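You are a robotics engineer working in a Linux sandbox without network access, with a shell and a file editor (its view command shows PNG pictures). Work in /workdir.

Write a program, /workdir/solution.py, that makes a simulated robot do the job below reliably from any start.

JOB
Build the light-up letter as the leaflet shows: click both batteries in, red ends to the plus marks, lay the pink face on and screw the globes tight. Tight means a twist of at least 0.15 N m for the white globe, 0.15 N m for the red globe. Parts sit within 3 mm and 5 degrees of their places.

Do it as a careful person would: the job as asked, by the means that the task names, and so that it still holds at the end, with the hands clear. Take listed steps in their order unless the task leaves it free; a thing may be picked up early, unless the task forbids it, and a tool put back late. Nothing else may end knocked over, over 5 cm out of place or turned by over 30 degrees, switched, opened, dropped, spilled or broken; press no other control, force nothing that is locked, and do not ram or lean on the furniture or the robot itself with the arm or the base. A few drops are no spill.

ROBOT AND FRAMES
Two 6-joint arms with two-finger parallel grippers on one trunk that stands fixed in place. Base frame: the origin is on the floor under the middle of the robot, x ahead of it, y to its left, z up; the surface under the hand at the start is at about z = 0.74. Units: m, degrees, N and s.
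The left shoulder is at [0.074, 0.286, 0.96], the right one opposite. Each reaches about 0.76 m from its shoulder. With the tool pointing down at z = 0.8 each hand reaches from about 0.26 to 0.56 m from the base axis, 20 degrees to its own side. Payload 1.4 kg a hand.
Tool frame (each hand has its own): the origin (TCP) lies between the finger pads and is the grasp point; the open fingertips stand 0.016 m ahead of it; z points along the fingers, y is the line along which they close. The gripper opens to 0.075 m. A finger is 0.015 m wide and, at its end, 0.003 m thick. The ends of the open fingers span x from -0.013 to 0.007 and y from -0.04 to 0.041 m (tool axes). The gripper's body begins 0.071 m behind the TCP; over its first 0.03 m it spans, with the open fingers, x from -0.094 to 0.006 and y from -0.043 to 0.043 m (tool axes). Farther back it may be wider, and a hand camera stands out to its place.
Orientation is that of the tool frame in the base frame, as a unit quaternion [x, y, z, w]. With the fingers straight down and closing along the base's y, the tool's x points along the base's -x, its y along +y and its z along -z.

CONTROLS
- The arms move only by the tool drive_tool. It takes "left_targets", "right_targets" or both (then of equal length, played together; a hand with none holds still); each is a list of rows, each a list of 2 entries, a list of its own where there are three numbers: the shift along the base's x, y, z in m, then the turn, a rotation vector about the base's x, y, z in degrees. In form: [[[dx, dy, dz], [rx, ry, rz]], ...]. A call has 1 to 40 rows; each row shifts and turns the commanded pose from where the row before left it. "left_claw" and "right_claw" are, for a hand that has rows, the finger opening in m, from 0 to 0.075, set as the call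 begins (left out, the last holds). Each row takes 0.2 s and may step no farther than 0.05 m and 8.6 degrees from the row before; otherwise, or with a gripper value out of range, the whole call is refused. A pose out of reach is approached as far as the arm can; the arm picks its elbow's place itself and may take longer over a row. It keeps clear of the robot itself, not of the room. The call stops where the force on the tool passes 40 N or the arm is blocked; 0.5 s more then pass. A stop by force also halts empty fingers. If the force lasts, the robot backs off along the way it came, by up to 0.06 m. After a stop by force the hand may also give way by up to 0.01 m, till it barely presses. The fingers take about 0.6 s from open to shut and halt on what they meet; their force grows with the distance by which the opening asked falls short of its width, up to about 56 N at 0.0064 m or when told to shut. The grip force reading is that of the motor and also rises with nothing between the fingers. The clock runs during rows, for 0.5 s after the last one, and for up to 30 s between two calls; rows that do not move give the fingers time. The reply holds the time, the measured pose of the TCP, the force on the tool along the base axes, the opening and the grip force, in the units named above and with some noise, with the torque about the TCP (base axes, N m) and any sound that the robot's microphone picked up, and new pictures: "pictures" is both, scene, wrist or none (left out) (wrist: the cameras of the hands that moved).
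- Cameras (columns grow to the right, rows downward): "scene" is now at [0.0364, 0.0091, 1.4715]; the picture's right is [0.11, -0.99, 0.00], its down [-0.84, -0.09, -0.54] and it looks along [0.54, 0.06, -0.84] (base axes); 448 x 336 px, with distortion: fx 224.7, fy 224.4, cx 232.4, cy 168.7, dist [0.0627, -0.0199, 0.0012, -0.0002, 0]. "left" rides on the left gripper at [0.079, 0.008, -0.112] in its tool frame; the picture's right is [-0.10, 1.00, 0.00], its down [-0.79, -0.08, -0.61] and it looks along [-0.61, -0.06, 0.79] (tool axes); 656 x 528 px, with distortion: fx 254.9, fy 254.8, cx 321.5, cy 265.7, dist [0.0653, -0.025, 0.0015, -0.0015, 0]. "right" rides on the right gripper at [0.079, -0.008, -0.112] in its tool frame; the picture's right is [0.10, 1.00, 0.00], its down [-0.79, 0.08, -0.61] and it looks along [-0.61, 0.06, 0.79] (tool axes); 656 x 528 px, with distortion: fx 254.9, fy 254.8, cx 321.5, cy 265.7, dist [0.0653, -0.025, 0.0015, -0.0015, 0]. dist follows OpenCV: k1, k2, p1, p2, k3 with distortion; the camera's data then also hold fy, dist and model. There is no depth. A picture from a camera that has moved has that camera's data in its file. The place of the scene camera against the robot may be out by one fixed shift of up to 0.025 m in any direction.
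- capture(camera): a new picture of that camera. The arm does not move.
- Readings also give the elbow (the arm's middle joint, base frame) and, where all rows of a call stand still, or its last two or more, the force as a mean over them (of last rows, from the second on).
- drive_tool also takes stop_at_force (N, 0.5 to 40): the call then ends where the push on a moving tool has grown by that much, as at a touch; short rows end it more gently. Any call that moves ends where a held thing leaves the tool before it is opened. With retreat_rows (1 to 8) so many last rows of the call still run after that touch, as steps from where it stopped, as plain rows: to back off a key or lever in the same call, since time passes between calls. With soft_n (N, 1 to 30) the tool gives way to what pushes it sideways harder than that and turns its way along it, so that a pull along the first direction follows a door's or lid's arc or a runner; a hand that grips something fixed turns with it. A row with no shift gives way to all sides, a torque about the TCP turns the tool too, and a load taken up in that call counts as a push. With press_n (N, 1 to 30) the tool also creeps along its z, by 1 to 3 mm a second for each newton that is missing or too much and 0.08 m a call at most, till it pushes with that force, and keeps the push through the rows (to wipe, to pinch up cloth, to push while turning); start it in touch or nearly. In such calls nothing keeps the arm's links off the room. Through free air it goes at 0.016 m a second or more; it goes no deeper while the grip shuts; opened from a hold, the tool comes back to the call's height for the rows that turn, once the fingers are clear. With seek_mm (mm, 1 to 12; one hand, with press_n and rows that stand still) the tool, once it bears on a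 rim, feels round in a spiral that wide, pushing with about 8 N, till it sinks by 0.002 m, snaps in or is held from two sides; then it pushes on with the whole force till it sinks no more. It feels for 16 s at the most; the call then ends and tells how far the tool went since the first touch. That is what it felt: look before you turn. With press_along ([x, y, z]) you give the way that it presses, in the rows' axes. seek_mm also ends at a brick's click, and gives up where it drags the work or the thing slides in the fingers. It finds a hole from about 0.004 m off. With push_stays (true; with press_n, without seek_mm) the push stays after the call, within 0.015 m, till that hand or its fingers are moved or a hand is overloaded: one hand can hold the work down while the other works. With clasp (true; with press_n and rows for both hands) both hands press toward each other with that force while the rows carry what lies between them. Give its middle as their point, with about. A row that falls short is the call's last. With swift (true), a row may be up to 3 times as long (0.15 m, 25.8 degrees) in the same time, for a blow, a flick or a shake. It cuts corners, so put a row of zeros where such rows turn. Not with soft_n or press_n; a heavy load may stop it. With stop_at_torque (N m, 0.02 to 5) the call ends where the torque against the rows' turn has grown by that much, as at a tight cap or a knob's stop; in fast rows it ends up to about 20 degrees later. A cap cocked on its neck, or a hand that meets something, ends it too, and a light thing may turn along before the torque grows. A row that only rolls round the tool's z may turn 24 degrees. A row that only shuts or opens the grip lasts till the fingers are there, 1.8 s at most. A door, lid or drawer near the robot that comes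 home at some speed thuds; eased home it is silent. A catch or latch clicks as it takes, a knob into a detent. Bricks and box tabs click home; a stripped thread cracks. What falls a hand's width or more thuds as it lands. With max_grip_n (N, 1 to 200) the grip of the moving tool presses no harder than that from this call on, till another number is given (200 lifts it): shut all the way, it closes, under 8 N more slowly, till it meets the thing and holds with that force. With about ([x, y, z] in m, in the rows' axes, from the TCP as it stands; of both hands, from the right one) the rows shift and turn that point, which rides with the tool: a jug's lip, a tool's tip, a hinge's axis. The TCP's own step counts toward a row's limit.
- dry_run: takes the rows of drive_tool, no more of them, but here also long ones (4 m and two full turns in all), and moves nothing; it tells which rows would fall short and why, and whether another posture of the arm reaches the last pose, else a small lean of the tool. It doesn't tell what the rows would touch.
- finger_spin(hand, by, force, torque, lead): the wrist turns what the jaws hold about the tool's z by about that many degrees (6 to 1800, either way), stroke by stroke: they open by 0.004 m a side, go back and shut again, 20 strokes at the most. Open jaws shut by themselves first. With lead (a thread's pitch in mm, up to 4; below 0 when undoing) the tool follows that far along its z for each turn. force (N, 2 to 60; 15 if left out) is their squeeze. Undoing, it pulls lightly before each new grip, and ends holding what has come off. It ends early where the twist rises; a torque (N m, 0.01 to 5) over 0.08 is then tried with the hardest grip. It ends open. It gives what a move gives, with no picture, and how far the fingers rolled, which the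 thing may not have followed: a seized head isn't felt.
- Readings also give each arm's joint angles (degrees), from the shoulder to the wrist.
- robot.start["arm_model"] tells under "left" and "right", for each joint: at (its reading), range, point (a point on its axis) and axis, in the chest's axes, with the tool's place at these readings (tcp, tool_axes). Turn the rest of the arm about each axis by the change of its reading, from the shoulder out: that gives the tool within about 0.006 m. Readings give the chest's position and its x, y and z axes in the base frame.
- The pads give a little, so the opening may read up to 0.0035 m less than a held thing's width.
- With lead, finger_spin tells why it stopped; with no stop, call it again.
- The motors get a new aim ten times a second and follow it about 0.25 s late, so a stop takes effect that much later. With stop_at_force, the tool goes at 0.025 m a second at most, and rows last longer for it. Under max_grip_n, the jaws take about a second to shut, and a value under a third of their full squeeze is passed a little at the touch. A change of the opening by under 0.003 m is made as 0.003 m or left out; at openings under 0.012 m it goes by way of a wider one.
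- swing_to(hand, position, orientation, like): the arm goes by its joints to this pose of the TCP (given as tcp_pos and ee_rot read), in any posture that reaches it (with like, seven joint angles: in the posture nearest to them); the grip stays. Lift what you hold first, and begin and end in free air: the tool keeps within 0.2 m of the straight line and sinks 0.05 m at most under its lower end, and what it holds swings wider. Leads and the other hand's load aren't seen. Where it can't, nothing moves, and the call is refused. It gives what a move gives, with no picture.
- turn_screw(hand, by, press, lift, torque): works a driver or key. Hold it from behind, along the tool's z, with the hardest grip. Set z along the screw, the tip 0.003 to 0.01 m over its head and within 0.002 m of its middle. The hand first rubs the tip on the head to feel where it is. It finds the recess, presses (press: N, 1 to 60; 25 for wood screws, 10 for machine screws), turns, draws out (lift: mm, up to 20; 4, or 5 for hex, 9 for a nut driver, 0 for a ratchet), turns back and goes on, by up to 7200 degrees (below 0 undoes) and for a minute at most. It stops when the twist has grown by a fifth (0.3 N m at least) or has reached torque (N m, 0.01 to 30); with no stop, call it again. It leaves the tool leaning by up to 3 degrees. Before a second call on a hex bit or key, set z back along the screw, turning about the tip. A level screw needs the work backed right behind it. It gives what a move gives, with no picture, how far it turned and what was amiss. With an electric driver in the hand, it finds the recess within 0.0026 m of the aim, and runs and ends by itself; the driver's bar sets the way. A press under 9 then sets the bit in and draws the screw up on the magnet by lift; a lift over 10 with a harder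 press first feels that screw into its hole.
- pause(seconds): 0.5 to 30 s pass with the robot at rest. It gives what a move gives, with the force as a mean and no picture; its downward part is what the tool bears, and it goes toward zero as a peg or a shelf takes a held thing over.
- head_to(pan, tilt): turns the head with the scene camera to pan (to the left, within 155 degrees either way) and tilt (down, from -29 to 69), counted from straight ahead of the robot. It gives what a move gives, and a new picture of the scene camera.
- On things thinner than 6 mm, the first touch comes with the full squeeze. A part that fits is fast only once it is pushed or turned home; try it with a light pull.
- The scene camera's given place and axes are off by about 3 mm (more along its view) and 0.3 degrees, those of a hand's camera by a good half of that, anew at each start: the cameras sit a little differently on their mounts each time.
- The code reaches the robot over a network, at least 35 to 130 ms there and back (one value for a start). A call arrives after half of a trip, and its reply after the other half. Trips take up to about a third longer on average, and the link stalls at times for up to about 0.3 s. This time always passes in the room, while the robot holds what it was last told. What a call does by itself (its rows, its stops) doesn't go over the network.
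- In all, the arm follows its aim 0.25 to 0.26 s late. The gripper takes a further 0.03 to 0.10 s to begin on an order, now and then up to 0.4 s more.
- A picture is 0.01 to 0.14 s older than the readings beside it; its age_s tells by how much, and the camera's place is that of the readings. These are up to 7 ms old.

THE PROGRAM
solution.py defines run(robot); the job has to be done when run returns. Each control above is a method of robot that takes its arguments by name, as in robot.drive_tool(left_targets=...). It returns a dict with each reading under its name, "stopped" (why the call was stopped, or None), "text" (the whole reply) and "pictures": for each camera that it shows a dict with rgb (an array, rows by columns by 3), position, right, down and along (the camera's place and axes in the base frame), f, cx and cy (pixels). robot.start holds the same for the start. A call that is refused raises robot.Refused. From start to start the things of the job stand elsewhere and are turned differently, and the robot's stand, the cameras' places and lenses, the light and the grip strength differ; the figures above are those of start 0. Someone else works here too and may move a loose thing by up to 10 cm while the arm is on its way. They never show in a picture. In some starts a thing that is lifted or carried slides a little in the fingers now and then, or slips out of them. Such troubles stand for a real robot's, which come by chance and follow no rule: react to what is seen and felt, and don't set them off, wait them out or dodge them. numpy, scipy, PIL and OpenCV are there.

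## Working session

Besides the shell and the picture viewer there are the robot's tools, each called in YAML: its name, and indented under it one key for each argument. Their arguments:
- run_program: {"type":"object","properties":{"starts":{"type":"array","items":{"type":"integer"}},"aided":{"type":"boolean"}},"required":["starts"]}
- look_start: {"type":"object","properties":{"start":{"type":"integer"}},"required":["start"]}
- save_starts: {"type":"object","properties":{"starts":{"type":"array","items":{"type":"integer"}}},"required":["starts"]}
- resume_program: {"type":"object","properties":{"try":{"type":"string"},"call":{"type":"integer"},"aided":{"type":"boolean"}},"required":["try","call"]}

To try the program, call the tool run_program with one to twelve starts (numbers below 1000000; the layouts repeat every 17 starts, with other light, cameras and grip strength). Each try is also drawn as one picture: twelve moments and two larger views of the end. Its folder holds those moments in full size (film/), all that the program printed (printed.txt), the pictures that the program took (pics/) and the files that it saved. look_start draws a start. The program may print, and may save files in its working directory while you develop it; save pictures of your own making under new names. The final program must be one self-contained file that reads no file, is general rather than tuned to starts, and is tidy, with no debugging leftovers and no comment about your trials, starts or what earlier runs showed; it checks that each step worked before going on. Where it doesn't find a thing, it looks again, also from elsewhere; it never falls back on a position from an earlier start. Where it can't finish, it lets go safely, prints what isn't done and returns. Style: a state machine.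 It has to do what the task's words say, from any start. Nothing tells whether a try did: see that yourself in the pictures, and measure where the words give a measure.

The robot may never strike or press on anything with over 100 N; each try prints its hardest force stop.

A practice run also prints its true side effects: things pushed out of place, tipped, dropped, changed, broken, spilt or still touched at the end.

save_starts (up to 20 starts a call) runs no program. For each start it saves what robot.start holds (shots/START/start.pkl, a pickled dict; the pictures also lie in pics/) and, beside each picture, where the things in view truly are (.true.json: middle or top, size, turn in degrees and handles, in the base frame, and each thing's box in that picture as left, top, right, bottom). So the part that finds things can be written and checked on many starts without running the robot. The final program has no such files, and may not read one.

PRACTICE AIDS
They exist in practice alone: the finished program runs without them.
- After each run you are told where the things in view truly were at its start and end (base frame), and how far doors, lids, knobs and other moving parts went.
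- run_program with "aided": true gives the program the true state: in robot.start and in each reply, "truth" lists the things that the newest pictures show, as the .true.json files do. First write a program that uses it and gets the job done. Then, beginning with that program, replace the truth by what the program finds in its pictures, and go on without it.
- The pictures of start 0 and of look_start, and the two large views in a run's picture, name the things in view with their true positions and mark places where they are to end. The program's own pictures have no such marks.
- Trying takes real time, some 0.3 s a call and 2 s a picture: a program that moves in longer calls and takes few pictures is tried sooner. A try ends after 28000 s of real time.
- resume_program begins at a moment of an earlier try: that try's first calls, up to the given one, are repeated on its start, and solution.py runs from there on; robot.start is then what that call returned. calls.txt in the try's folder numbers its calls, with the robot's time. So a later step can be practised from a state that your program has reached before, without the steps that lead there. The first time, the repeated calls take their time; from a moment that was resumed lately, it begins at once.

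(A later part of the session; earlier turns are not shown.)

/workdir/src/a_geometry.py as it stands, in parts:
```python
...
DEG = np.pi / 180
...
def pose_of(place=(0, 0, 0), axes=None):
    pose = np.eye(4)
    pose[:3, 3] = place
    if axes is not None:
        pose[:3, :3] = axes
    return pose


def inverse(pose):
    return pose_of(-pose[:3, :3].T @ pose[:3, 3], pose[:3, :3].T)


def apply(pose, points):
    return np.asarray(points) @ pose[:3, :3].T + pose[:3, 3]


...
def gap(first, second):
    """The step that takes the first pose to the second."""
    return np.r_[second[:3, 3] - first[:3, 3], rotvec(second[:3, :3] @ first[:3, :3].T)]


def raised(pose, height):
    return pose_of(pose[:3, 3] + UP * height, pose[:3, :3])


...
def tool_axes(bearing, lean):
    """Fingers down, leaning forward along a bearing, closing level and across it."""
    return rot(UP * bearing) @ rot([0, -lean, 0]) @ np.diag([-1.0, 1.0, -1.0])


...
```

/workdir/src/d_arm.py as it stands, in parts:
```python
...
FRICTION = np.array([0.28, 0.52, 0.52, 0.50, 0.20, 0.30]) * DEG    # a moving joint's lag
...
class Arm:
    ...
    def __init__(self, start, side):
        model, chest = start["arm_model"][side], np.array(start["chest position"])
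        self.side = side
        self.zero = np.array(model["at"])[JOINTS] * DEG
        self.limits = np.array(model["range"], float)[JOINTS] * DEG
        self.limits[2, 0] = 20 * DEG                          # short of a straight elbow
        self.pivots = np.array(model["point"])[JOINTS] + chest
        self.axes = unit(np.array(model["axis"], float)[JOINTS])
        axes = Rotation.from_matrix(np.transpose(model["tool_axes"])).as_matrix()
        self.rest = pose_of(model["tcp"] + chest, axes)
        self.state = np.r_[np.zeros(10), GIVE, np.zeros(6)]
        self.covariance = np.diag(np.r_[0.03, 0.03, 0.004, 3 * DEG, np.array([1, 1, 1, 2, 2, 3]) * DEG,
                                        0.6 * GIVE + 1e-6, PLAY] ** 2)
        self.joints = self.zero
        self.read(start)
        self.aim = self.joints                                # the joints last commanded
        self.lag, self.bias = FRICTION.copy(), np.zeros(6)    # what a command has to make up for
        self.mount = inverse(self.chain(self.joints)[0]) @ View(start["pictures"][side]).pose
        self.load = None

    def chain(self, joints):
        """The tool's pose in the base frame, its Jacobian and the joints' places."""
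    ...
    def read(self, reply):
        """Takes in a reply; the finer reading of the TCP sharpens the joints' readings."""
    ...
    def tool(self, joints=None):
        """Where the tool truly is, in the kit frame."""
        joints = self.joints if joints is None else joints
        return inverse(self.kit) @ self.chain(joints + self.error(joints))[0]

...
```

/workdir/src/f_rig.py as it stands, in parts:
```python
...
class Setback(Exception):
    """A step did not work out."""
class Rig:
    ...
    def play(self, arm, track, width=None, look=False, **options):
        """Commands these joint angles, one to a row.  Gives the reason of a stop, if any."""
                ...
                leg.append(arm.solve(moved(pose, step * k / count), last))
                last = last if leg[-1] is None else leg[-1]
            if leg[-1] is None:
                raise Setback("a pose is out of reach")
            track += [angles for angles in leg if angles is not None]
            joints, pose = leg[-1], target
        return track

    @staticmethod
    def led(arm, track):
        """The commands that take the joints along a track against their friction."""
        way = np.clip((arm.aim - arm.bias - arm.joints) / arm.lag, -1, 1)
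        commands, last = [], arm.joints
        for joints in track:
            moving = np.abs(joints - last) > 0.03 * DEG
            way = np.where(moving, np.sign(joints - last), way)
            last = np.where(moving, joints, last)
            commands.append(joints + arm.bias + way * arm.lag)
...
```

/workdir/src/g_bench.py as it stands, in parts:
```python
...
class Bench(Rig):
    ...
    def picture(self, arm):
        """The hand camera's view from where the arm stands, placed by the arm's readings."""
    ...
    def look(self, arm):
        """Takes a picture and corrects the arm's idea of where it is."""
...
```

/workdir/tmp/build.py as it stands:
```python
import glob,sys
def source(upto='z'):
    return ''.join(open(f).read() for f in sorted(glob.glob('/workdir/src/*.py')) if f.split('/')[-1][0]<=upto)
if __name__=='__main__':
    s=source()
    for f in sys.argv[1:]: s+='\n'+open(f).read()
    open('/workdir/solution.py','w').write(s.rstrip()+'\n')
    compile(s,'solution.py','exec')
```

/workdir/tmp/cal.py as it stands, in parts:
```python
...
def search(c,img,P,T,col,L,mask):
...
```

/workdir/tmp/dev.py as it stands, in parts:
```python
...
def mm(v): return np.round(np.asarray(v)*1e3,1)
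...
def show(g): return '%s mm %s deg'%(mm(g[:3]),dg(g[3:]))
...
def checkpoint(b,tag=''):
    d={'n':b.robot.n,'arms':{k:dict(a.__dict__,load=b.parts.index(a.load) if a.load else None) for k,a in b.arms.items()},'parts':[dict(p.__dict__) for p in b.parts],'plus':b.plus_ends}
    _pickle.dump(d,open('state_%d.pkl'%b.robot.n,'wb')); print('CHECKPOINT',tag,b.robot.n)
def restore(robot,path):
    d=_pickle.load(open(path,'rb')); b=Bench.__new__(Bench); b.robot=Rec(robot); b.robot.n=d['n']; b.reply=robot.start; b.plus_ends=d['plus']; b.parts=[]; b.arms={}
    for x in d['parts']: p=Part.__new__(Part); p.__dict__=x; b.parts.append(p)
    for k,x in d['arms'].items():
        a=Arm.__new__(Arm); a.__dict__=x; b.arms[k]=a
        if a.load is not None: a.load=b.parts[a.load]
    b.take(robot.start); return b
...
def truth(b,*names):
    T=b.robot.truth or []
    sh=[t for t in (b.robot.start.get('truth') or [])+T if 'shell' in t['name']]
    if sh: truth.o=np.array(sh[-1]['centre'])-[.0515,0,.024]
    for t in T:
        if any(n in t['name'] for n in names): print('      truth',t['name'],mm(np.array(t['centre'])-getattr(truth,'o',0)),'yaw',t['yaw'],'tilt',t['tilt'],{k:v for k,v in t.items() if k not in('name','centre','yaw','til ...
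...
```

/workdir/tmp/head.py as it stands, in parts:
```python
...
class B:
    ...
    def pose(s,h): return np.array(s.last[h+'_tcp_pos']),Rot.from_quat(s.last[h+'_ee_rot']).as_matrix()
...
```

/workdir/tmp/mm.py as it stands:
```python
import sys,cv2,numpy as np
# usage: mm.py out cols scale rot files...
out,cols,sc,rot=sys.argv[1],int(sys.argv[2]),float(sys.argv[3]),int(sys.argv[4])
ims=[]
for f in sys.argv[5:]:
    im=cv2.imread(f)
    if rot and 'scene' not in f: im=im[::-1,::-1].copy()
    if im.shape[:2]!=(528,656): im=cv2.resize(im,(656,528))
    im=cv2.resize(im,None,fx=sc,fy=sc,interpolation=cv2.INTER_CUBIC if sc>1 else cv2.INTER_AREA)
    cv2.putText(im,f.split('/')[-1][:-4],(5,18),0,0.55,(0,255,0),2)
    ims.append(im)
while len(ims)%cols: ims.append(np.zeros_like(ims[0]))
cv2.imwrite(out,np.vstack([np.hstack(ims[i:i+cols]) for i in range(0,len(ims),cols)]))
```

```bash
cd /workdir && cat $(ls -d runs/* | tail -1)/printed.txt
```

```text
wiggled [ 0.05  0.14 -0.    0.    0.01 -0.04]
step 0.15 [ 0.05  0.14  0.    0.    0.01 -0.04] lag [0.1  0.01 0.15 0.15 0.14 0.19]
step 0.30 [ 0.15  0.15 -0.   -0.    0.01 -0.04] lag [0.15 0.15 0.3  0.3  0.29 0.34]
step 0.45 [0.45 0.38 0.34 0.22 0.41 0.16] lag [-0.    0.07  0.11  0.23  0.04  0.29]
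step 0.60 [0.58 0.32 0.32 0.2  0.39 0.36] lag [0.02 0.28 0.28 0.4  0.21 0.24]
step 0.75 [0.58 0.39 0.35 0.2  0.39 0.36] lag [0.17 0.36 0.4  0.55 0.36 0.39]
step 0.90 [0.85 0.85 0.87 0.72 0.71 0.76] lag [0.05 0.05 0.03 0.18 0.19 0.14]
step 1.05 [0.87 0.85 0.82 0.69 0.7  0.76] lag [0.18 0.2  0.23 0.36 0.35 0.29]
step 1.20 [1.15 0.98 0.83 0.73 0.91 0.95] lag [0.05 0.22 0.37 0.47 0.29 0.25]
step 1.35 [1.26 1.22 1.1  0.92 1.11 0.96] lag [0.09 0.13 0.25 0.43 0.24 0.39]
step 1.20 [1.25 1.21 1.07 0.85 1.11 1.05] lag [-0.05 -0.01  0.13  0.35  0.09  0.15]
step 1.05 [1.06 1.13 1.02 0.8  1.01 0.96] lag [-0.01 -0.08  0.03  0.25  0.04  0.09]
step 0.90 [1.08 1.13 1.   0.81 1.1  0.96] lag [-0.18 -0.23 -0.1   0.09 -0.2  -0.06]
step 0.75 [0.67 1.11 1.01 0.82 0.7  0.76] lag [ 0.08 -0.36 -0.26 -0.07  0.05 -0.01]
step 0.60 [0.76 1.12 1.01 0.81 0.81 0.76] lag [-0.16 -0.52 -0.41 -0.21 -0.21 -0.16]
step 0.45 [0.59 1.05 0.99 0.81 0.79 0.66] lag [-0.14 -0.6  -0.54 -0.36 -0.34 -0.21]
step 0.30 [0.6  1.05 0.99 0.81 0.78 0.66] lag [-0.3  -0.75 -0.69 -0.51 -0.48 -0.36]
step 0.15 [0.25 0.54 0.6  0.51 0.41 0.46] lag [-0.1  -0.39 -0.45 -0.36 -0.26 -0.31]
step -0.00 [0.28 0.61 0.6  0.43 0.5  0.46] lag [-0.28 -0.61 -0.6  -0.43 -0.5  -0.46]
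step -0.15 [0.14 0.51 0.53 0.4  0.52 0.26] lag [-0.29 -0.66 -0.68 -0.55 -0.67 -0.41]
step -0.30 [-0.16 -0.02 -0.17 -0.18 -0.08 -0.35] lag [-0.14 -0.28 -0.13 -0.12 -0.22  0.05]
step -0.45 [-0.27  0.01 -0.19 -0.18 -0.18 -0.45] lag [-0.18 -0.46 -0.26 -0.27 -0.27 -0.  ]
step -0.60 [-0.55 -0.3  -0.48 -0.49 -0.29 -0.64] lag [-0.05 -0.3  -0.12 -0.11 -0.31  0.04]
step -0.75 [-0.55 -0.29 -0.48 -0.49 -0.29 -0.64] lag [-0.2  -0.46 -0.27 -0.26 -0.46 -0.11]
step -0.90 [-0.74 -0.49 -0.6  -0.67 -0.49 -0.74] lag [-0.16 -0.41 -0.3  -0.23 -0.41 -0.16]
step -1.05 [-0.86 -0.48 -0.61 -0.67 -0.68 -0.75] lag [-0.19 -0.57 -0.44 -0.38 -0.37 -0.3 ]
ramp 0.1 lag [-0.05  0.24  0.5   0.66  0.47  0.19]
ramp -0.1 lag [-0.27 -0.34 -0.17 -0.18 -0.48 -0.3 ]
ramp 0.2 lag [0.3  0.42 0.33 0.25 0.44 0.49]
ramp -0.2 lag [-0.13 -0.05 -0.06 -0.28 -0.35 -0.11]
ramp 0.4 lag [0.3  0.05 0.02 0.14 0.34 0.19]
ramp -0.4 lag [-0.11 -0.33 -0.37 -0.38 -0.36 -0.01]
ramp 0.8 lag [0.18 0.43 0.45 0.42 0.35 0.49]
ramp -0.8 lag [-0.1  -0.45 -0.15  0.01 -0.16 -0.2 ]
ramp 1.6 lag [0.11 0.03 0.04 0.13 0.03 0.29]
ramp -1.6 lag [-0.14 -0.43 -0.28 -0.28 -0.34 -0.31]
wiggled [-0.    0.03  0.21 -0.24  0.02 -0.02]
step 0.15 [ 0.11  0.02 -0.09 -0.15  0.01 -0.02] lag [0.04 0.13 0.24 0.3  0.14 0.17]
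step 0.30 [ 0.17  0.07 -0.04 -0.13  0.03 -0.02] lag [0.13 0.23 0.34 0.43 0.27 0.32]
step 0.45 [0.18 0.1  0.29 0.37 0.02 0.08] lag [0.27 0.35 0.16 0.08 0.43 0.37]
step 0.60 [0.35 0.08 0.3  0.37 0.03 0.08] lag [0.25 0.52 0.3  0.23 0.57 0.52]
step 0.75 [0.69 0.31 0.47 0.58 0.72 0.48] lag [0.06 0.44 0.28 0.17 0.03 0.27]
step 0.90 [0.77 0.31 0.49 0.57 0.73 0.58] lag [0.13 0.59 0.41 0.33 0.17 0.32]
step 1.05 [0.92 0.31 0.49 0.57 0.75 0.77] lag [0.13 0.74 0.56 0.48 0.3  0.28]
step 1.20 [1.02 0.56 0.6  0.78 0.65 0.77] lag [0.18 0.64 0.6  0.42 0.55 0.43]
step 1.35 [1.16 0.98 1.27 1.36 1.23 1.18] lag [ 0.19  0.37  0.08 -0.01  0.12  0.17]
step 1.20 [1.28 0.95 1.25 1.38 1.32 1.18] lag [-0.08  0.25 -0.05 -0.18 -0.12  0.02]
step 1.05 [1.03 0.94 1.61 1.54 1.34 1.28] lag [ 0.02  0.11 -0.56 -0.49 -0.29 -0.23]
step 0.90 [1.05 1.01 1.6  1.57 1.24 1.18] lag [-0.15 -0.11 -0.7  -0.67 -0.34 -0.28]
step 0.75 [1.   1.   1.5  1.47 1.22 1.08] lag [-0.25 -0.25 -0.75 -0.72 -0.47 -0.33]
step 0.60 [0.91 0.91 0.56 0.59 1.11 0.68] lag [-0.31 -0.31  0.04  0.01 -0.51 -0.08]
step 0.45 [0.57 0.84 0.53 0.6  0.63 0.68] lag [-0.12 -0.39 -0.08 -0.15 -0.18 -0.23]
step 0.30 [0.61 0.84 0.47 0.57 0.75 0.67] lag [-0.31 -0.54 -0.17 -0.27 -0.45 -0.37]
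step 0.15 [0.36 0.83 0.49 0.56 0.63 0.48] lag [-0.21 -0.68 -0.34 -0.41 -0.48 -0.33]
step -0.00 [ 0.35  0.36  0.08 -0.04  0.53  0.08] lag [-0.35 -0.36 -0.08  0.04 -0.53 -0.08]
step -0.15 [ 0.21  0.31  0.09 -0.03  0.51 -0.02] lag [-0.36 -0.46 -0.24 -0.12 -0.66 -0.13]
step -0.30 [-0.14  0.03  0.06 -0.02  0.03 -0.02] lag [-0.16 -0.33 -0.36 -0.28 -0.33 -0.28]
step -0.45 [-0.26  0.12  0.07 -0.02  0.04 -0.12] lag [-0.19 -0.57 -0.52 -0.43 -0.49 -0.33]
step -0.60 [-0.26  0.04 -0.14 -0.22  0.04 -0.52] lag [-0.34 -0.64 -0.46 -0.38 -0.64 -0.08]
step -0.75 [-0.52 -0.02 -0.16 -0.22 -0.28 -0.62] lag [-0.23 -0.73 -0.59 -0.53 -0.47 -0.13]
step -0.90 [-0.61 -0.01 -0.15 -0.23 -0.38 -0.62] lag [-0.29 -0.89 -0.75 -0.67 -0.52 -0.28]
step -1.05 [-0.73 -0.58 -0.95 -1.1  -0.57 -1.02] lag [-0.32 -0.47 -0.1   0.05 -0.48 -0.03]
ramp 0.1 lag [-0.    0.18 -0.13 -0.04  0.01  0.07]
ramp -0.1 lag [-0.21 -0.64 -0.16 -0.11 -0.38 -0.23]
ramp 0.2 lag [-0.11  0.25  0.35  0.48  0.12  0.07]
ramp -0.2 lag [-0.23 -0.49 -0.22 -0.22 -0.37 -0.13]
ramp 0.4 lag [0.26 0.12 0.05 0.3  0.43 0.27]
ramp -0.4 lag [-0.24 -0.76 -0.54 -0.42 -0.37 -0.23]
ramp 0.8 lag [0.21 0.05 0.16 0.48 0.31 0.27]
ramp -0.8 lag [-0.18 -0.38  0.17  0.29 -0.49 -0.03]
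ramp 1.6 lag [0.2  0.26 0.16 0.28 0.31 0.47]
ramp -1.6 lag [-0.4  -0.38 -0.35 -0.7  -0.69 -0.33]
```

```bash
cd /workdir && python3 - <<'EOF'
p='src/f_rig.py'; s=open(p).read()
i=s.index("    @staticmethod\n    def led(")
s=s[:i]+'''    def drive(self, arm, track, width=None, look=False, **options):
        stop = self.play(arm, [joints + arm.bias for joints in track], width, look, **options)
        if stop:
            raise Setback("the arm was stopped: " + str(stop))

    def move(self, arm, *targets, width=None, pace=0.03, look=False, **options):
        self.drive(arm, self.track(arm, targets, pace), width, look, **options)

    def hold(self, arm, rows=1, width=None, look=False, **options):
        """Leaves the aim as it is, to work the fingers or take a picture."""
        return self.play(arm, [arm.aim] * rows, width, look, **options)

    @staticmethod
    def wiggle(joints, size=1.0, count=8):
        """A dying swing of every joint, which leaves it in the middle of its friction."""
        sway = FRICTION * np.array([2.6, 1.9, -1.9, 1.9, 3.0, 3.0]) * size
        return [joints + sway * (-1) ** k * (1 - k / count) for k in range(count + 1)]

    def settle(self, arm, *targets, within=0.001, tries=5, width=None, pace=0.03):
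        """Moves through free air to a pose, and closely as seen from above."""
        track = self.track(arm, targets, pace)
        goal = track[-1]
        for attempt in range(tries):
            self.drive(arm, track + self.wiggle(goal, (-1) ** attempt), width)
            arm.bias = arm.bias + 0.5 * (goal - arm.joints)
            miss = gap(arm.tool(), targets[-1])[:3] * [1, 1, 0.4]
            if np.linalg.norm(miss) < within:
                break
            track = []

    def lead(self, arm, track):
        """A short track, with those joints that have far to go led against their friction."""
        way = np.clip((track[-1] - arm.joints) / (2 * FRICTION), -1, 1)
        return [joints + 0.6 * way * FRICTION for joints in track]

    def stroke(self, arm, *targets, pace=0.005, width=None, look=False, **options):
        """A short straight move from a settled pose."""
        self.drive(arm, self.lead(arm, self.track(arm, targets, pace)), width, look, **options)
'''
open(p,'w').write(s)
p='src/d_arm.py'; s=open(p).read()
s=s.replace("""        self.lag, self.bias = FRICTION.copy(), np.zeros(6)    # what a command has to make up for
""","""        self.bias = np.zeros(6)                               # what a command has to make up for
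""")
open(p,'w').write(s)
EOF
cat >> tmp/dev.py <<'EOF'
def rep(b,a,tag,T=None,pt=(0,0,0)):
    t=a.tool(); print('#',b.robot.n,tag,'pt',mm(apply(t,pt)),'' if T is None else 'err '+show(gap(T,t)),'F',a.force,'M',a.moment,'w %.1f g %.1f'%(a.width*1e3,a.grip))
EOF
cat > tmp/x4.py <<'EOF'
def main(robot):
    b=restore(robot,'/workdir/runs/007_start11/state_5.pkl'); a=b.arms['right']
    R=tool_axes(0,10*DEG); off=np.array([-.002,0,.009])
    def at(p): return pose_of(np.array(p)-R@off,R)
    cell=b.parts[1]
    G=at(cell.pose[:3,3])
    b.move(a,raised(G,.07),width=.034,look=True); b.look(a); truth(b,'batt')
    b.settle(a,raised(G,.03)); rep(b,a,'hover',raised(G,.03)); b.look(a)
    b.settle(a,raised(G,.012)); rep(b,a,'hover',raised(G,.012))
    b.stroke(a,G,look=True); rep(b,a,'down',G,off)
    b.hold(a,4,width=0,look=True); rep(b,a,'shut',G,off); truth(b,'batt')
    cell.in_hand=inverse(a.tool())@cell.pose; a.load=cell
    b.move(a,raised(G,.07),look=True); rep(b,a,'lift',None,off); truth(b,'batt'); b.look(a)
    S=at([.04,-.052,.0135])
    b.move(a,raised(S,.07),look=True); b.look(a); rep(b,a,'over',None,off); truth(b,'batt')
    b.settle(a,raised(S,.03)); b.look(a); rep(b,a,'hover',raised(S,.03),off); truth(b,'batt')
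    b.settle(a,raised(S,.02)); b.look(a); rep(b,a,'hover',raised(S,.02),off); truth(b,'batt')
    checkpoint(b)
    for d in (.006,0,-.005,-.01,-.015,-.02):
        b.stroke(a,raised(S,d),look=True); rep(b,a,'press %g'%d,S,off); truth(b,'batt')
    b.move(a,S); b.hold(a,3,width=.024,look=True); rep(b,a,'open',S,off); truth(b,'batt')
    b.move(a,raised(S,.07),look=True); truth(b,'batt')
EOF
python3 tmp/build.py tmp/dev.py tmp/x4.py
```

```text
(no output)
```

resume_program:
  try: "007_start11"
  call: 5
  aided: true

```text
start 11: the program crashed; ended at 27 s after 7 calls; force stops 0; side effects: none; picture: runs/009_start11/film.png
truly, at the start (base frame, m): marquee letter face middle [0.346, 0.265, 0.763], turned 0.0 degrees; battery middle [0.262, -0.155, 0.76], turned 0.0 degrees; battery middle [0.262, -0.21, 0.76], turned 0.0 degrees; white globe middle [0.362, -0.155, 0.768], turned -90.0 degrees; red globe middle [0.362, -0.295, 0.768], turned -90.0 degrees; white globe middle [0.362, -0.225, 0.768], turned -90.0 degrees; red globe middle [0.432, -0.19, 0.768], turned -90.0 degrees; white globe middle [0.432, -0.26, 0.768], turned -90.0 degrees; marquee letter shell middle [0.346, 0.01, 0.773], turned 0.0 degrees; marquee letter work board middle [0.347, 0.01, 0.75], turned -90.0 degrees; marquee letter leaflet middle [0.679, 0.08, 0.873], turned -80.0 degrees
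truly, at the end (base frame, m): marquee letter face middle [0.346, 0.265, 0.763], turned 0.0 degrees; battery middle [0.262, -0.155, 0.76], turned 0.0 degrees; battery middle [0.262, -0.21, 0.76], turned 0.0 degrees; white globe middle [0.362, -0.155, 0.768], turned -90.0 degrees; red globe middle [0.362, -0.295, 0.768], turned -90.0 degrees; white globe middle [0.362, -0.225, 0.768], turned -90.0 degrees; red globe middle [0.432, -0.19, 0.768], turned -90.0 degrees; white globe middle [0.432, -0.26, 0.768], turned -90.0 degrees; marquee letter shell middle [0.346, 0.01, 0.773], turned 0.0 degrees; marquee letter work board middle [0.347, 0.01, 0.75], turned -90.0 degrees; lanyard peg middle [0.33, 0.727, 0.772], turned -90.0 degrees; lanyard peg middle [0.38, 0.727, 0.772], turned -90.0 degrees; drying block middle [0.355, 0.752, 0.748], turned -90.0 degrees
   look call 6 inliers 295 share 0.96 [-0.9  0.8  0.4] mm [0.  0.1 0.1] deg
      truth battery [ -32.5 -165.    11. ] yaw 0.0 tilt 0 {}
      truth battery [ -32.5 -220.    11. ] yaw 0.0 tilt 0 {}
# 7 hover pt [ -36.1 -164.3   49.5] err [ 0.4  0.7 -0. ] mm [-0.  -0.   0.1] deg F [-0.4 -0.1 -1.2] M [-0.01 -0.01  0.  ] w 33.8 g 0.1
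   [call 8 t=None] None ['taken']
   look call 8 inliers 225 share 0.94 [ 0.2 -0.2  0.1] mm [-0.1 -0.  -0.2] deg
# 11 hover pt [ -36.1 -165.3   31.4] err [ 0.5 -0.3 -0.1] mm [-0.1 -0.1  0.1] deg F [-1.1  0.  -0.5] M [0.03 0.   0.  ] w 33.8 g 0.1
   [call 12 t=27.2] None ["right hand out of reach, approached as far as the arm can: row 3 (row 3: the arm would meet the robot's body; short by 0.003 m and 0.0 degrees)"]
Traceback (most recent call last):
  File "solution.py", line 886, in run
    try: main(robot)
         ~~~~^^^^^^^
  File "solution.py", line 900, in main
    b.stroke(a,G,look=True); rep(b,a,'down',G,off)
    ~~~~~~~~^^^^^^^^^^^^^^^
  File "solution.py", line 663, in stroke
    self.drive(arm, self.lead(arm, self.track(arm, targets, pace)), width, look, **options)
    ~~~~~~~~~~^^^^^^^^^^^^^^^^^^^^^^^^^^^^^^^^^^^^^^^^^^^^^^^^^^^^^^^^^^^^^^^^^^^^^^^^^^^^^
  File "solution.py", line 629, in drive
    raise Setback("the arm was stopped: " + str(stop))
<run_path>.Setback: the arm was stopped: out of reach
```

```bash
cd /workdir && D=$(ls -d runs/* | tail -1); cat $D/printed.txt; ls $D/pics
```

```text
   look call 6 inliers 295 share 0.96 [-0.9  0.8  0.4] mm [0.  0.1 0.1] deg
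      truth battery [ -32.5 -165.    11. ] yaw 0.0 tilt 0 {}
      truth battery [ -32.5 -220.    11. ] yaw 0.0 tilt 0 {}
# 7 hover pt [ -36.1 -164.3   49.5] err [ 0.4  0.7 -0. ] mm [-0.  -0.   0.1] deg F [-0.4 -0.1 -1.2] M [-0.01 -0.01  0.  ] w 33.8 g 0.1
   [call 8 t=None] None ['taken']
   look call 8 inliers 225 share 0.94 [ 0.2 -0.2  0.1] mm [-0.1 -0.  -0.2] deg
# 11 hover pt [ -36.1 -165.3   31.4] err [ 0.5 -0.3 -0.1] mm [-0.1 -0.1  0.1] deg F [-1.1  0.  -0.5] M [0.03 0.   0.  ] w 33.8 g 0.1
   [call 12 t=27.2] None ["right hand out of reach, approached as far as the arm can: row 3 (row 3: the arm would meet the robot's body; short by 0.003 m and 0.0 degrees)"]
Traceback (most recent call last):
  File "solution.py", line 886, in run
    try: main(robot)
         ~~~~^^^^^^^
  File "solution.py", line 900, in main
    b.stroke(a,G,look=True); rep(b,a,'down',G,off)
    ~~~~~~~~^^^^^^^^^^^^^^^
  File "solution.py", line 663, in stroke
    self.drive(arm, self.lead(arm, self.track(arm, targets, pace)), width, look, **options)
    ~~~~~~~~~~^^^^^^^^^^^^^^^^^^^^^^^^^^^^^^^^^^^^^^^^^^^^^^^^^^^^^^^^^^^^^^^^^^^^^^^^^^^^^
  File "solution.py", line 629, in drive
    raise Setback("the arm was stopped: " + str(stop))
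<run_path>.Setback: the arm was stopped: out of reach
007_right.json
007_right.png
008_right.json
008_right.png
011_right.json
011_right.png
016_right.json
016_right.png
```

```bash
cd /workdir && cat runs/009_start11/calls.txt; cat > tmp/x5.py <<'EOF'
def main(robot):
    b=restore(robot,'/workdir/runs/007_start11/state_5.pkl'); a=b.arms['right']
    cur=a.chain(a.aim)[0]; first=True
    for be,le in ((0,0),(0,10),(0,25),(0,-15),(45,0),(45,20),(90,0),(90,20),(-40,0),(-40,20)):
      for z in (.765,.805):
        res=[]
        for y in (.05,-.05,-.15,-.22,-.3,-.38):
            R=tool_axes(be*DEG,le*DEG); p0=pose_of([.38,y,.88],R); g=gap(cur,p0)
            rows=[[g[:3].tolist(),(g[3:]/DEG).tolist()],[[0,0,z-.88],[0,0,0]]]+[[[-.01,0,0],[0,0,0]]]*24
            r=robot.dry_run(right_targets=rows)
            if first: print(r); first=False
            import re
            m=re.search(r'rows? (\d+)',r['text']); res.append('%s%s'%('%.2f'%(.38-.01*(int(m.group(1))-2)) if m else '-','B' if 'body' in r['text'] else 'x'))
            last=r['text']
        print(be,le,z,res)
    print(last)
EOF
python3 tmp/build.py tmp/dev.py tmp/x5.py
```

```text
1 3.6 s drive_tool
2 5.8 s drive_tool
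3 8.8 s drive_tool
4 11.2 s drive_tool
5 13.8 s drive_tool
6 15.4 s drive_tool
7 18.3 s drive_tool
8 18.4 s capture
9 21.1 s drive_tool
10 23.5 s drive_tool
11 26.0 s drive_tool
12 27.2 s drive_tool
```

resume_program:
  try: "007_start11"
  call: 5
  aided: true

```text
start 11: the program ran to its end; ended at 28 s after 120 calls; force stops 0; side effects: none; picture: runs/010_start11/film.png
truly, at the start (base frame, m): marquee letter face middle [0.346, 0.265, 0.763], turned 0.0 degrees; battery middle [0.262, -0.155, 0.76], turned 0.0 degrees; battery middle [0.262, -0.21, 0.76], turned 0.0 degrees; white globe middle [0.362, -0.155, 0.768], turned -90.0 degrees; red globe middle [0.362, -0.295, 0.768], turned -90.0 degrees; white globe middle [0.362, -0.225, 0.768], turned -90.0 degrees; red globe middle [0.432, -0.19, 0.768], turned -90.0 degrees; white globe middle [0.432, -0.26, 0.768], turned -90.0 degrees; marquee letter shell middle [0.346, 0.01, 0.773], turned 0.0 degrees; marquee letter work board middle [0.347, 0.01, 0.75], turned -90.0 degrees; marquee letter leaflet middle [0.679, 0.08, 0.873], turned -80.0 degrees
truly, at the end (base frame, m): marquee letter face middle [0.346, 0.265, 0.763], turned 0.0 degrees; battery middle [0.262, -0.155, 0.76], turned 0.0 degrees; battery middle [0.262, -0.21, 0.76], turned 0.0 degrees; white globe middle [0.362, -0.155, 0.768], turned -90.0 degrees; red globe middle [0.362, -0.295, 0.768], turned -90.0 degrees; white globe middle [0.362, -0.225, 0.768], turned -90.0 degrees; red globe middle [0.432, -0.19, 0.768], turned -90.0 degrees; white globe middle [0.432, -0.26, 0.768], turned -90.0 degrees; marquee letter shell middle [0.346, 0.01, 0.773], turned 0.0 degrees; marquee letter work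 board middle [0.347, 0.01, 0.75], turned -90.0 degrees; marquee letter leaflet middle [0.679, 0.08, 0.873], turned -80.0 degrees; lanyard peg middle [0.33, 0.727, 0.772], turned -90.0 degrees; lanyard peg middle [0.38, 0.727, 0.772], turned -90.0 degrees; drying block middle [0.355, 0.752, 0.748], turned -90.0 degrees
.034, 0.033, 0.037], 'yaw': -90.0, 'tilt': 0, 'foot_top_z': [0.749, 0.786]}, {'name': 'white globe', 'centre': [0.432, -0.26, 0.768], 'size': [0.034, 0.033, 0.037], 'yaw': -90.0, 'tilt': 0, 'foot_top_z': [0.749, 0.786]}, {'name': 'marquee letter shell', 'centre': [0.346, 0.01, 0.773], 'size': [0.262, 0.158, 0.049], 'yaw': 0.0, 'tilt': 0, 'foot_top_z': [0.749, 0.798]}, {'name': 'marquee letter work board', 'centre': [0.347, 0.01, 0.75], 'size': [0.76, 0.3, 0.02], 'yaw': -90.0, 'tilt': 0, 'foot_top_z': [0.74, 0.76]}, {'name': 'marquee letter leaflet', 'centre': [0.679, 0.08, 0.873], 'size': [0.42, 0.193, 0.265], 'yaw': -80.0, 'tilt': 0, 'foot_top_z': [0.74, 1.005]}, {'name': 'lanyard peg', 'centre': [0.33, 0.727, 0.772], 'size': [0.026, 0.026, 0.05], 'yaw': -90.0, 'tilt': 0, 'foot_top_z': [0.747, 0.797]}, {'name': 'drying block', 'centre': [0.355, 0.752, 0.748], 'size': [0.088, 0.088, 0.016], 'yaw': -90.0, 'tilt': 0, 'foot_top_z': [0.74, 0.756]}], 'pictures': {}}
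0 0 0.765 ['0.16B', '0.16B', '0.16B', '0.19B', '0.20B', '0.18B']
0 0 0.805 ['0.16B', '0.16B', '0.16B', '0.16B', '0.21B', '0.16B']
0 10 0.765 ['0.27B', '0.27B', '0.27B', '0.27B', '0.27B', '0.27B']
0 10 0.805 ['0.17B', '0.17B', '0.17B', '0.18B', '0.22B', '0.17B']
0 25 0.765 ['0.30B', '0.30B', '0.30B', '0.30B', '0.30B', '0.30B']
0 25 0.805 ['0.19B', '0.19B', '0.19B', '0.24B', '0.24B', '0.23B']
0 -15 0.765 ['0.39x', '0.16B', '0.16B', '0.16B', '0.16B', '0.15B']
0 -15 0.805 ['0.39x', '0.17B', '0.17B', '0.17B', '0.18B', '0.17B']
45 0 0.765 ['0.39x', '0.20B', '0.20B', '0.20B', '0.20B', '0.20B']
45 0 0.805 ['0.39x', '0.20B', '0.20B', '0.20B', '0.20B', '0.20B']
45 20 0.765 ['0.25B', '0.25B', '0.25B', '0.25B', '0.25B', '0.22B']
45 20 0.805 ['0.22B', '0.22B', '0.22B', '0.22B', '0.22B', '0.22B']
90 0 0.765 ['0.22B', '0.22B', '0.22B', '0.22B', '0.22B', '0.22B']
90 0 0.805 ['0.22B', '0.22B', '0.22B', '0.22B', '0.22B', '0.22B']
90 20 0.765 ['0.22B', '0.22B', '0.22B', '0.22B', '0.22B', '0.24x']
90 20 0.805 ['0.22B', '0.22B', '0.22B', '0.22B', '0.22B', '0.24x']
-40 0 0.765 ['0.20B', '0.20B', '0.20B', '0.20B', '0.20B', '0.20B']
-40 0 0.805 ['0.20B', '0.20B', '0.20B', '0.20B', '0.20B', '0.20B']
-40 20 0.765 ['0.27B', '0.27B', '0.27B', '0.27B', '0.27B', '0.27B']
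-40 20 0.805 ['0.21B', '0.21B', '0.21B', '0.21B', '0.21B', '0.21B']
right hand would fall short: row 19, 20, 21, 22, 23, 24, 25, 26 (row 19: the arm would meet the robot's body; short by 0.012 m and 0.0 degrees; no clear posture reaches the last pose from here)
```

```bash
cd /workdir && D=$(ls -d runs/* | tail -1); cat $D/printed.txt | cut -c1-1500
```

```text
{'stopped': None, 'text': "right hand would fall short: row 24, 25, 26 (row 24: the arm would meet the robot's body; short by 0.011 m and 0.0 degrees; no clear posture reaches the last pose from here)", 'right hand would fall short': "row 24, 25, 26 (row 24: the arm would meet the robot's body; short by 0.011 m and 0.0 degrees; no clear posture reaches the last pose from here)", 'truth': [{'name': 'marquee letter face', 'centre': [0.346, 0.265, 0.763], 'size': [0.262, 0.158, 0.009], 'yaw': 0.0, 'tilt': 0, 'foot_top_z': [0.759, 0.768]}, {'name': 'battery', 'centre': [0.262, -0.155, 0.76], 'size': [0.05, 0.014, 0.014], 'yaw': 0.0, 'tilt': 0, 'foot_top_z': [0.753, 0.767]}, {'name': 'battery', 'centre': [0.262, -0.21, 0.76], 'size': [0.05, 0.014, 0.014], 'yaw': 0.0, 'tilt': 0, 'foot_top_z': [0.753, 0.767]}, {'name': 'white globe', 'centre': [0.362, -0.155, 0.768], 'size': [0.034, 0.033, 0.037], 'yaw': -90.0, 'tilt': 0, 'foot_top_z': [0.749, 0.786]}, {'name': 'red globe', 'centre': [0.362, -0.295, 0.768], 'size': [0.034, 0.033, 0.037], 'yaw': -90.0, 'tilt': 0, 'foot_top_z': [0.749, 0.786]}, {'name': 'white globe', 'centre': [0.362, -0.225, 0.768], 'size': [0.034, 0.033, 0.037], 'yaw': -90.0, 'tilt': 0, 'foot_top_z': [0.749, 0.786]}, {'name': 'red globe', 'centre': [0.432, -0.19, 0.768], 'size': [0.034, 0.033, 0.037], 'yaw': -90.0, 'tilt': 0, 'foot_top_z': [0.749, 0.786]}, {'name': 'white globe', 'centre': [0.432, -0.26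, 0.768], 'size': [0.034, 0.033, 0.037], 'yaw': -90.0, 'tilt': 
0 0 0.765 ['0.16B', '0.16B', '0.16B', '0.19B', '0.20B', '0.18B']
0 0 0.805 ['0.16B', '0.16B', '0.16B', '0.16B', '0.21B', '0.16B']
0 10 0.765 ['0.27B', '0.27B', '0.27B', '0.27B', '0.27B', '0.27B']
0 10 0.805 ['0.17B', '0.17B', '0.17B', '0.18B', '0.22B', '0.17B']
0 25 0.765 ['0.30B', '0.30B', '0.30B', '0.30B', '0.30B', '0.30B']
0 25 0.805 ['0.19B', '0.19B', '0.19B', '0.24B', '0.24B', '0.23B']
0 -15 0.765 ['0.39x', '0.16B', '0.16B', '0.16B', '0.16B', '0.15B']
0 -15 0.805 ['0.39x', '0.17B', '0.17B', '0.17B', '0.18B', '0.17B']
45 0 0.765 ['0.39x', '0.20B', '0.20B', '0.20B', '0.20B', '0.20B']
45 0 0.805 ['0.39x', '0.20B', '0.20B', '0.20B', '0.20B', '0.20B']
45 20 0.765 ['0.25B', '0.25B', '0.25B', '0.25B', '0.25B', '0.22B']
45 20 0.805 ['0.22B', '0.22B', '0.22B', '0.22B', '0.22B', '0.22B']
90 0 0.765 ['0.22B', '0.22B', '0.22B', '0.22B', '0.22B', '0.22B']
90 0 0.805 ['0.22B', '0.22B', '0.22B', '0.22B', '0.22B', '0.22B']
90 20 0.765 ['0.22B', '0.22B', '0.22B', '0.22B', '0.22B', '0.24x']
90 20 0.805 ['0.22B', '0.22B', '0.22B', '0.22B', '0.22B', '0.24x']
-40 0 0.765 ['0.20B', '0.20B', '0.20B', '0.20B', '0.20B', '0.20B']
-40 0 0.805 ['0.20B', '0.20B', '0.20B', '0.20B', '0.20B', '0.20B']
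-40 20 0.765 ['0.27B', '0.27B', '0.27B', '0.27B', '0.27B', '0.27B']
-40 20 0.805 ['0.21B', '0.21B', '0.21B', '0.21B', '0.21B', '0.21B']
right hand would fall short: row 19, 20, 21, 22, 23, 24, 25, 26 (row 19: the arm would meet the robot's body; short by 0.012 m and 0.0 degrees; no clear posture reaches the last pose from here)
```

```bash
cd /workdir && sed -i 's/R=tool_axes(0,10\*DEG)/R=tool_axes(0,0*DEG)/' tmp/x4.py && sed -i "s/and l\]/and l and l!='taken']/" tmp/dev.py && python3 tmp/build.py tmp/dev.py tmp/x4.py; cat > tmp/last.sh <<'EOF'
#!/bin/bash
cd /workdir; D=$(ls -d runs/* | tail -1); echo $D; cat $D/printed.txt | cut -c1-${1:-260}; ls $D/pics | grep png | tr '\n' ' '
EOF
chmod +x tmp/last.sh
```

```text
(no output)
```

resume_program:
  try: "007_start11"
  call: 5
  aided: true

```text
start 11: the program ran to its end; ended at 45 s after 21 calls; force stops 0; side effects: none; picture: runs/011_start11/film.png
truly, at the start (base frame, m): marquee letter face middle [0.346, 0.265, 0.763], turned 0.0 degrees; battery middle [0.262, -0.155, 0.76], turned 0.0 degrees; battery middle [0.262, -0.21, 0.76], turned 0.0 degrees; white globe middle [0.362, -0.155, 0.768], turned -90.0 degrees; red globe middle [0.362, -0.295, 0.768], turned -90.0 degrees; white globe middle [0.362, -0.225, 0.768], turned -90.0 degrees; red globe middle [0.432, -0.19, 0.768], turned -90.0 degrees; white globe middle [0.432, -0.26, 0.768], turned -90.0 degrees; marquee letter shell middle [0.346, 0.01, 0.773], turned 0.0 degrees; marquee letter work board middle [0.347, 0.01, 0.75], turned -90.0 degrees; marquee letter leaflet middle [0.679, 0.08, 0.873], turned -80.0 degrees
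truly, at the end (base frame, m): marquee letter face middle [0.353, 0.266, 0.763], turned -1.0 degrees; battery middle [0.335, -0.04, 0.768], turned 0.0 degrees; battery middle [0.269, -0.209, 0.76], turned -1.0 degrees; white globe middle [0.315, -0.164, 0.767], turned -117.0 degrees; red globe middle [0.27, -0.302, 0.765], turned -57.0 degrees; white globe middle [0.311, -0.205, 0.768], turned -141.0 degrees; red globe middle [0.43, -0.189, 0.768], turned -90.0 degrees; white globe middle [0.43, -0.259, 0.768], turned -90.0 degrees; marquee letter shell middle [0.347, 0.012, 0.773], turned 0.0 degrees; marquee letter work board middle [0.347, 0.011, 0.75], turned -90.0 degrees; marquee letter leaflet middle [0.679, 0.08, 0.873], turned -80.0 degrees; lanyard peg middle [0.33, 0.727, 0.772], turned -90.0 degrees; lanyard peg middle [0.38, 0.727, 0.772], turned -90.0 degrees; drying block middle [0.355, 0.752, 0.748], turned -90.0 degrees
52.1  43. ] err [-1.2 -0.1 -0.5] mm [0.1 0.1 0.3] deg F [-1.   0.2 -0.2] M [ 0.01 -0.02  0.  ] w 13.1 g 51.0
      truth battery [ 39.5 -52.   44. ] yaw 0.0 tilt 6 {}
      truth battery [ -26.5 -221.    11. ] yaw -1.0 tilt 0 {}
   look call 17 inliers 169 share 0.95 [-0.2 -0.5  0.3] mm [-0.   0.1  0.1] deg
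# 17 hover pt [ 40.  -52.   31.8] err [-0.  -0.  -1.7] mm [-0.1 -0.  -0.3] deg F [-0.2 -0.3  0. ] M [-0.01  0.01  0.01] w 13.1 g 50.7
      truth battery [ 41.5 -52.   33. ] yaw -1.0 tilt 6 {}
      truth battery [ -26.5 -221.    11. ] yaw -1.0 tilt 0 {}
CHECKPOINT  17
# 18 press 0.006 pt [ 41.1 -51.5  26.8] err [ 1.1  0.5 13.3] mm [ 0.2 -0.1  0. ] deg F [-0.6 -0.2  4.5] M [-0.06 -0.13 -0.01] w 13.1 g 51.6
      truth battery [ 41.5 -52.   29. ] yaw 0.0 tilt 6 {}
      truth battery [ -26.5 -221.    11. ] yaw -1.0 tilt 0 {}
# 19 press 0 pt [ 40.6 -51.1  26.7] err [ 0.6  0.9 13.2] mm [ 0.1 -0.1  0.1] deg F [-1.1  0.3  6.7] M [-0.02 -0.2  -0.04] w 13.1 g 50.8
      truth battery [ 41.5 -52.   28. ] yaw 0.0 tilt 6 {}
      truth battery [ -26.5 -221.    11. ] yaw -1.0 tilt 0 {}
# 20 press -0.005 pt [ 40.5 -51.4  24.4] err [ 0.4  0.5 10.9] mm [ 0.3 -0.2  0.2] deg F [-0.7 -0.4  7.5] M [-0.07 -0.16 -0.03] w 13.1 g 50.6
      truth battery [ 41.5 -52.   27. ] yaw 0.0 tilt 1 {}
      truth battery [ -26.5 -221.    11. ] yaw -1.0 tilt 0 {}
# 21 press -0.01 pt [ 39.4 -51.   20.5] err [-0.6  1.   7. ] mm [0.3 0.1 0.1] deg F [-1.7 -0.7  6.8] M [-0.02 -0.18 -0.01] w 13.1 g 50.9
      truth battery [ 40.5 -52.   23. ] yaw 0.0 tilt 8 {}
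      truth battery [ -26.5 -221.    11. ] yaw -1.0 tilt 0 {}
# 22 press -0.015 pt [ 39.1 -51.1  16. ] err [-0.8  0.8  2.5] mm [0.3 0.2 0.2] deg F [-1.7 -0.1  9.4] M [-0.04 -0.02 -0.01] w 13.1 g 51.4
      truth battery [ 39.5 -52.   19. ] yaw 0.0 tilt 9 {}
      truth battery [ -26.5 -221.    11. ] yaw -1.0 tilt 0 {}
# 23 press -0.02 pt [ 39.3 -51.3  15.7] err [-0.6  0.6  2.2] mm [0.3 0.3 0.1] deg F [-1.9 -3.  11.6] M [ 0.01  0.   -0.02] w 13.1 g 50.7
      truth battery [ 39.5 -52.   19. ] yaw 0.0 tilt 8 {}
      truth battery [ -26.5 -221.    11. ] yaw -1.0 tilt 0 {}
# 25 open pt [ 38.6 -51.2  16.8] err [-1.4  0.8  3.3] mm [0.2 0.2 0.3] deg F [ 1.29  0.86 -0.13] M [-0.01  0.01  0.02] w 24.1 g 0.0
      truth battery [ 39.5 -52.   19. ] yaw 0.0 tilt 8 {}
      truth battery [ -26.5 -221.    11. ] yaw -1.0 tilt 0 {}
      truth battery [ 39.5 -52.   19. ] yaw 0.0 tilt 8 {}
      truth battery [ -26.5 -221.    11. ] yaw -1.0 tilt 0 {}
```

```bash
/workdir/tmp/last.sh
```

```text
runs/011_start11
   look call 6 inliers 287 share 0.98 [-0.1  1.1  0.5] mm [ 0.  -0.2 -0.1] deg
      truth battery [ -32.5 -165.    11. ] yaw 0.0 tilt 0 {}
      truth battery [ -32.5 -220.    11. ] yaw 0.0 tilt 0 {}
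# 7 hover pt [ -34.6 -165.    50.4] err [ 0.4 -0.   0.4] mm [-0.2  0.1  0. ] deg F [ 0.   0.2 -1.2] M [-0.02 -0.01  0.  ] w 33.8 g 0.1
   look call 8 inliers 219 share 0.94 [-0.2 -0.2  0.2] mm [-0.   0.1 -0.1] deg
# 9 hover pt [ -34.9 -164.8   31.8] err [ 0.1  0.2 -0.2] mm [ 0.2  0.  -0. ] deg F [-1.1 -0.9  0.6] M [ 0.01 -0.03  0.03] w 33.8 g 0.0
# 10 down pt [ -33.6 -165.    10.6] err [-0.6 -0.1 -0.4] mm [ 0.2 -0.   0. ] deg F [ 0.4 -0.2  0.4] M [-0.03  0.04  0.  ] w 33.8 g 0.0
# 11 shut pt [ -34.1 -164.4   10.2] err [-1.1  0.6 -0.8] mm [-0.  -0.1 -0. ] deg F [-0.17 -0.89  1.59] M [0.12 0.   0.04] w 13.8 g 51.5
      truth battery [ -32.5 -165.    11. ] yaw 0.0 tilt 0 {}
      truth battery [ -32.5 -220.    11. ] yaw 0.0 tilt 0 {}
# 12 lift pt [ -29.9 -164.7   64.7]  F [  1.1   1.7 -14.5] M [ 0.03 -0.07 -0.01] w 13.8 g 51.4
      truth battery [ -35.5 -165.    32. ] yaw 0.0 tilt 6 {}
      truth battery [ -34.5 -220.    29. ] yaw 0.0 tilt 13 {}
   look call 12 inliers 25 share 0.08 [0.  0.1 0.1] mm [ 0.1 -0.   0. ] deg
   look call 13 inliers 186 share 0.93 [ 2.  -1.8  0.8] mm [-0.  -0.2 -0.1] deg
# 13 over pt [ 41.9 -55.   87. ]  F [-4.  -3.7  0.3] M [ 0.04 -0.06  0.03] w 13.1 g 51.2
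      truth battery [ 43.5 -56.   88. ] yaw 0.0 tilt 6 {}
      truth battery [ -26.5 -221.    11. ] yaw -1.0 tilt 0 {}
   look call 15 inliers 177 share 0.94 [-0.9 -0.6  0.3] mm [-0.1  0.2  0.2] deg
# 15 hover pt [ 38.8 -52.1  43. ] err [-1.2 -0.1 -0.5] mm [0.1 0.1 0.3] deg F [-1.   0.2 -0.2] M [ 0.01 -0.02  0.  ] w 13.1 g 51.0
      truth battery [ 39.5 -52.   44. ] yaw 0.0 tilt 6 {}
      truth battery [ -26.5 -221.    11. ] yaw -1.0 tilt 0 {}
   look call 17 inliers 169 share 0.95 [-0.2 -0.5  0.3] mm [-0.   0.1  0.1] deg
# 17 hover pt [ 40.  -52.   31.8] err [-0.  -0.  -1.7] mm [-0.1 -0.  -0.3] deg F [-0.2 -0.3  0. ] M [-0.01  0.01  0.01] w 13.1 g 50.7
      truth battery [ 41.5 -52.   33. ] yaw -1.0 tilt 6 {}
      truth battery [ -26.5 -221.    11. ] yaw -1.0 tilt 0 {}
CHECKPOINT  17
# 18 press 0.006 pt [ 41.1 -51.5  26.8] err [ 1.1  0.5 13.3] mm [ 0.2 -0.1  0. ] deg F [-0.6 -0.2  4.5] M [-0.06 -0.13 -0.01] w 13.1 g 51.6
      truth battery [ 41.5 -52.   29. ] yaw 0.0 tilt 6 {}
      truth battery [ -26.5 -221.    11. ] yaw -1.0 tilt 0 {}
# 19 press 0 pt [ 40.6 -51.1  26.7] err [ 0.6  0.9 13.2] mm [ 0.1 -0.1  0.1] deg F [-1.1  0.3  6.7] M [-0.02 -0.2  -0.04] w 13.1 g 50.8
      truth battery [ 41.5 -52.   28. ] yaw 0.0 tilt 6 {}
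      truth battery [ -26.5 -221.    11. ] yaw -1.0 tilt 0 {}
# 20 press -0.005 pt [ 40.5 -51.4  24.4] err [ 0.4  0.5 10.9] mm [ 0.3 -0.2  0.2] deg F [-0.7 -0.4  7.5] M [-0.07 -0.16 -0.03] w 13.1 g 50.6
      truth battery [ 41.5 -52.   27. ] yaw 0.0 tilt 1 {}
      truth battery [ -26.5 -221.    11. ] yaw -1.0 tilt 0 {}
# 21 press -0.01 pt [ 39.4 -51.   20.5] err [-0.6  1.   7. ] mm [0.3 0.1 0.1] deg F [-1.7 -0.7  6.8] M [-0.02 -0.18 -0.01] w 13.1 g 50.9
      truth battery [ 40.5 -52.   23. ] yaw 0.0 tilt 8 {}
      truth battery [ -26.5 -221.    11. ] yaw -1.0 tilt 0 {}
# 22 press -0.015 pt [ 39.1 -51.1  16. ] err [-0.8  0.8  2.5] mm [0.3 0.2 0.2] deg F [-1.7 -0.1  9.4] M [-0.04 -0.02 -0.01] w 13.1 g 51.4
      truth battery [ 39.5 -52.   19. ] yaw 0.0 tilt 9 {}
      truth battery [ -26.5 -221.    11. ] yaw -1.0 tilt 0 {}
# 23 press -0.02 pt [ 39.3 -51.3  15.7] err [-0.6  0.6  2.2] mm [0.3 0.3 0.1] deg F [-1.9 -3.  11.6] M [ 0.01  0.   -0.02] w 13.1 g 50.7
      truth battery [ 39.5 -52.   19. ] yaw 0.0 tilt 8 {}
      truth battery [ -26.5 -221.    11. ] yaw -1.0 tilt 0 {}
# 25 open pt [ 38.6 -51.2  16.8] err [-1.4  0.8  3.3] mm [0.2 0.2 0.3] deg F [ 1.29  0.86 -0.13] M [-0.01  0.01  0.02] w 24.1 g 0.0
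      truth battery [ 39.5 -52.   19. ] yaw 0.0 tilt 8 {}
      truth battery [ -26.5 -221.    11. ] yaw -1.0 tilt 0 {}
      truth battery [ 39.5 -52.   19. ] yaw 0.0 tilt 8 {}
      truth battery [ -26.5 -221.    11. ] yaw -1.0 tilt 0 {}
007_right.png 008_right.png 011_right.png 013_right.png 014_right.png 016_right.png 017_right.png 020_right.png 022_right.png 023_right.png 024_right.png 026_right.png 027_right.png 028_right.png 029_right.png 032_right.png 033_right.png 
```

```bash
cd /workdir; python3 tmp/mm.py tmp/a.png 3 0.85 1 runs/011_start11/pics/0{11,13,14,16,17,22,24,28,33}_right.png
```

```text
(no output)
```

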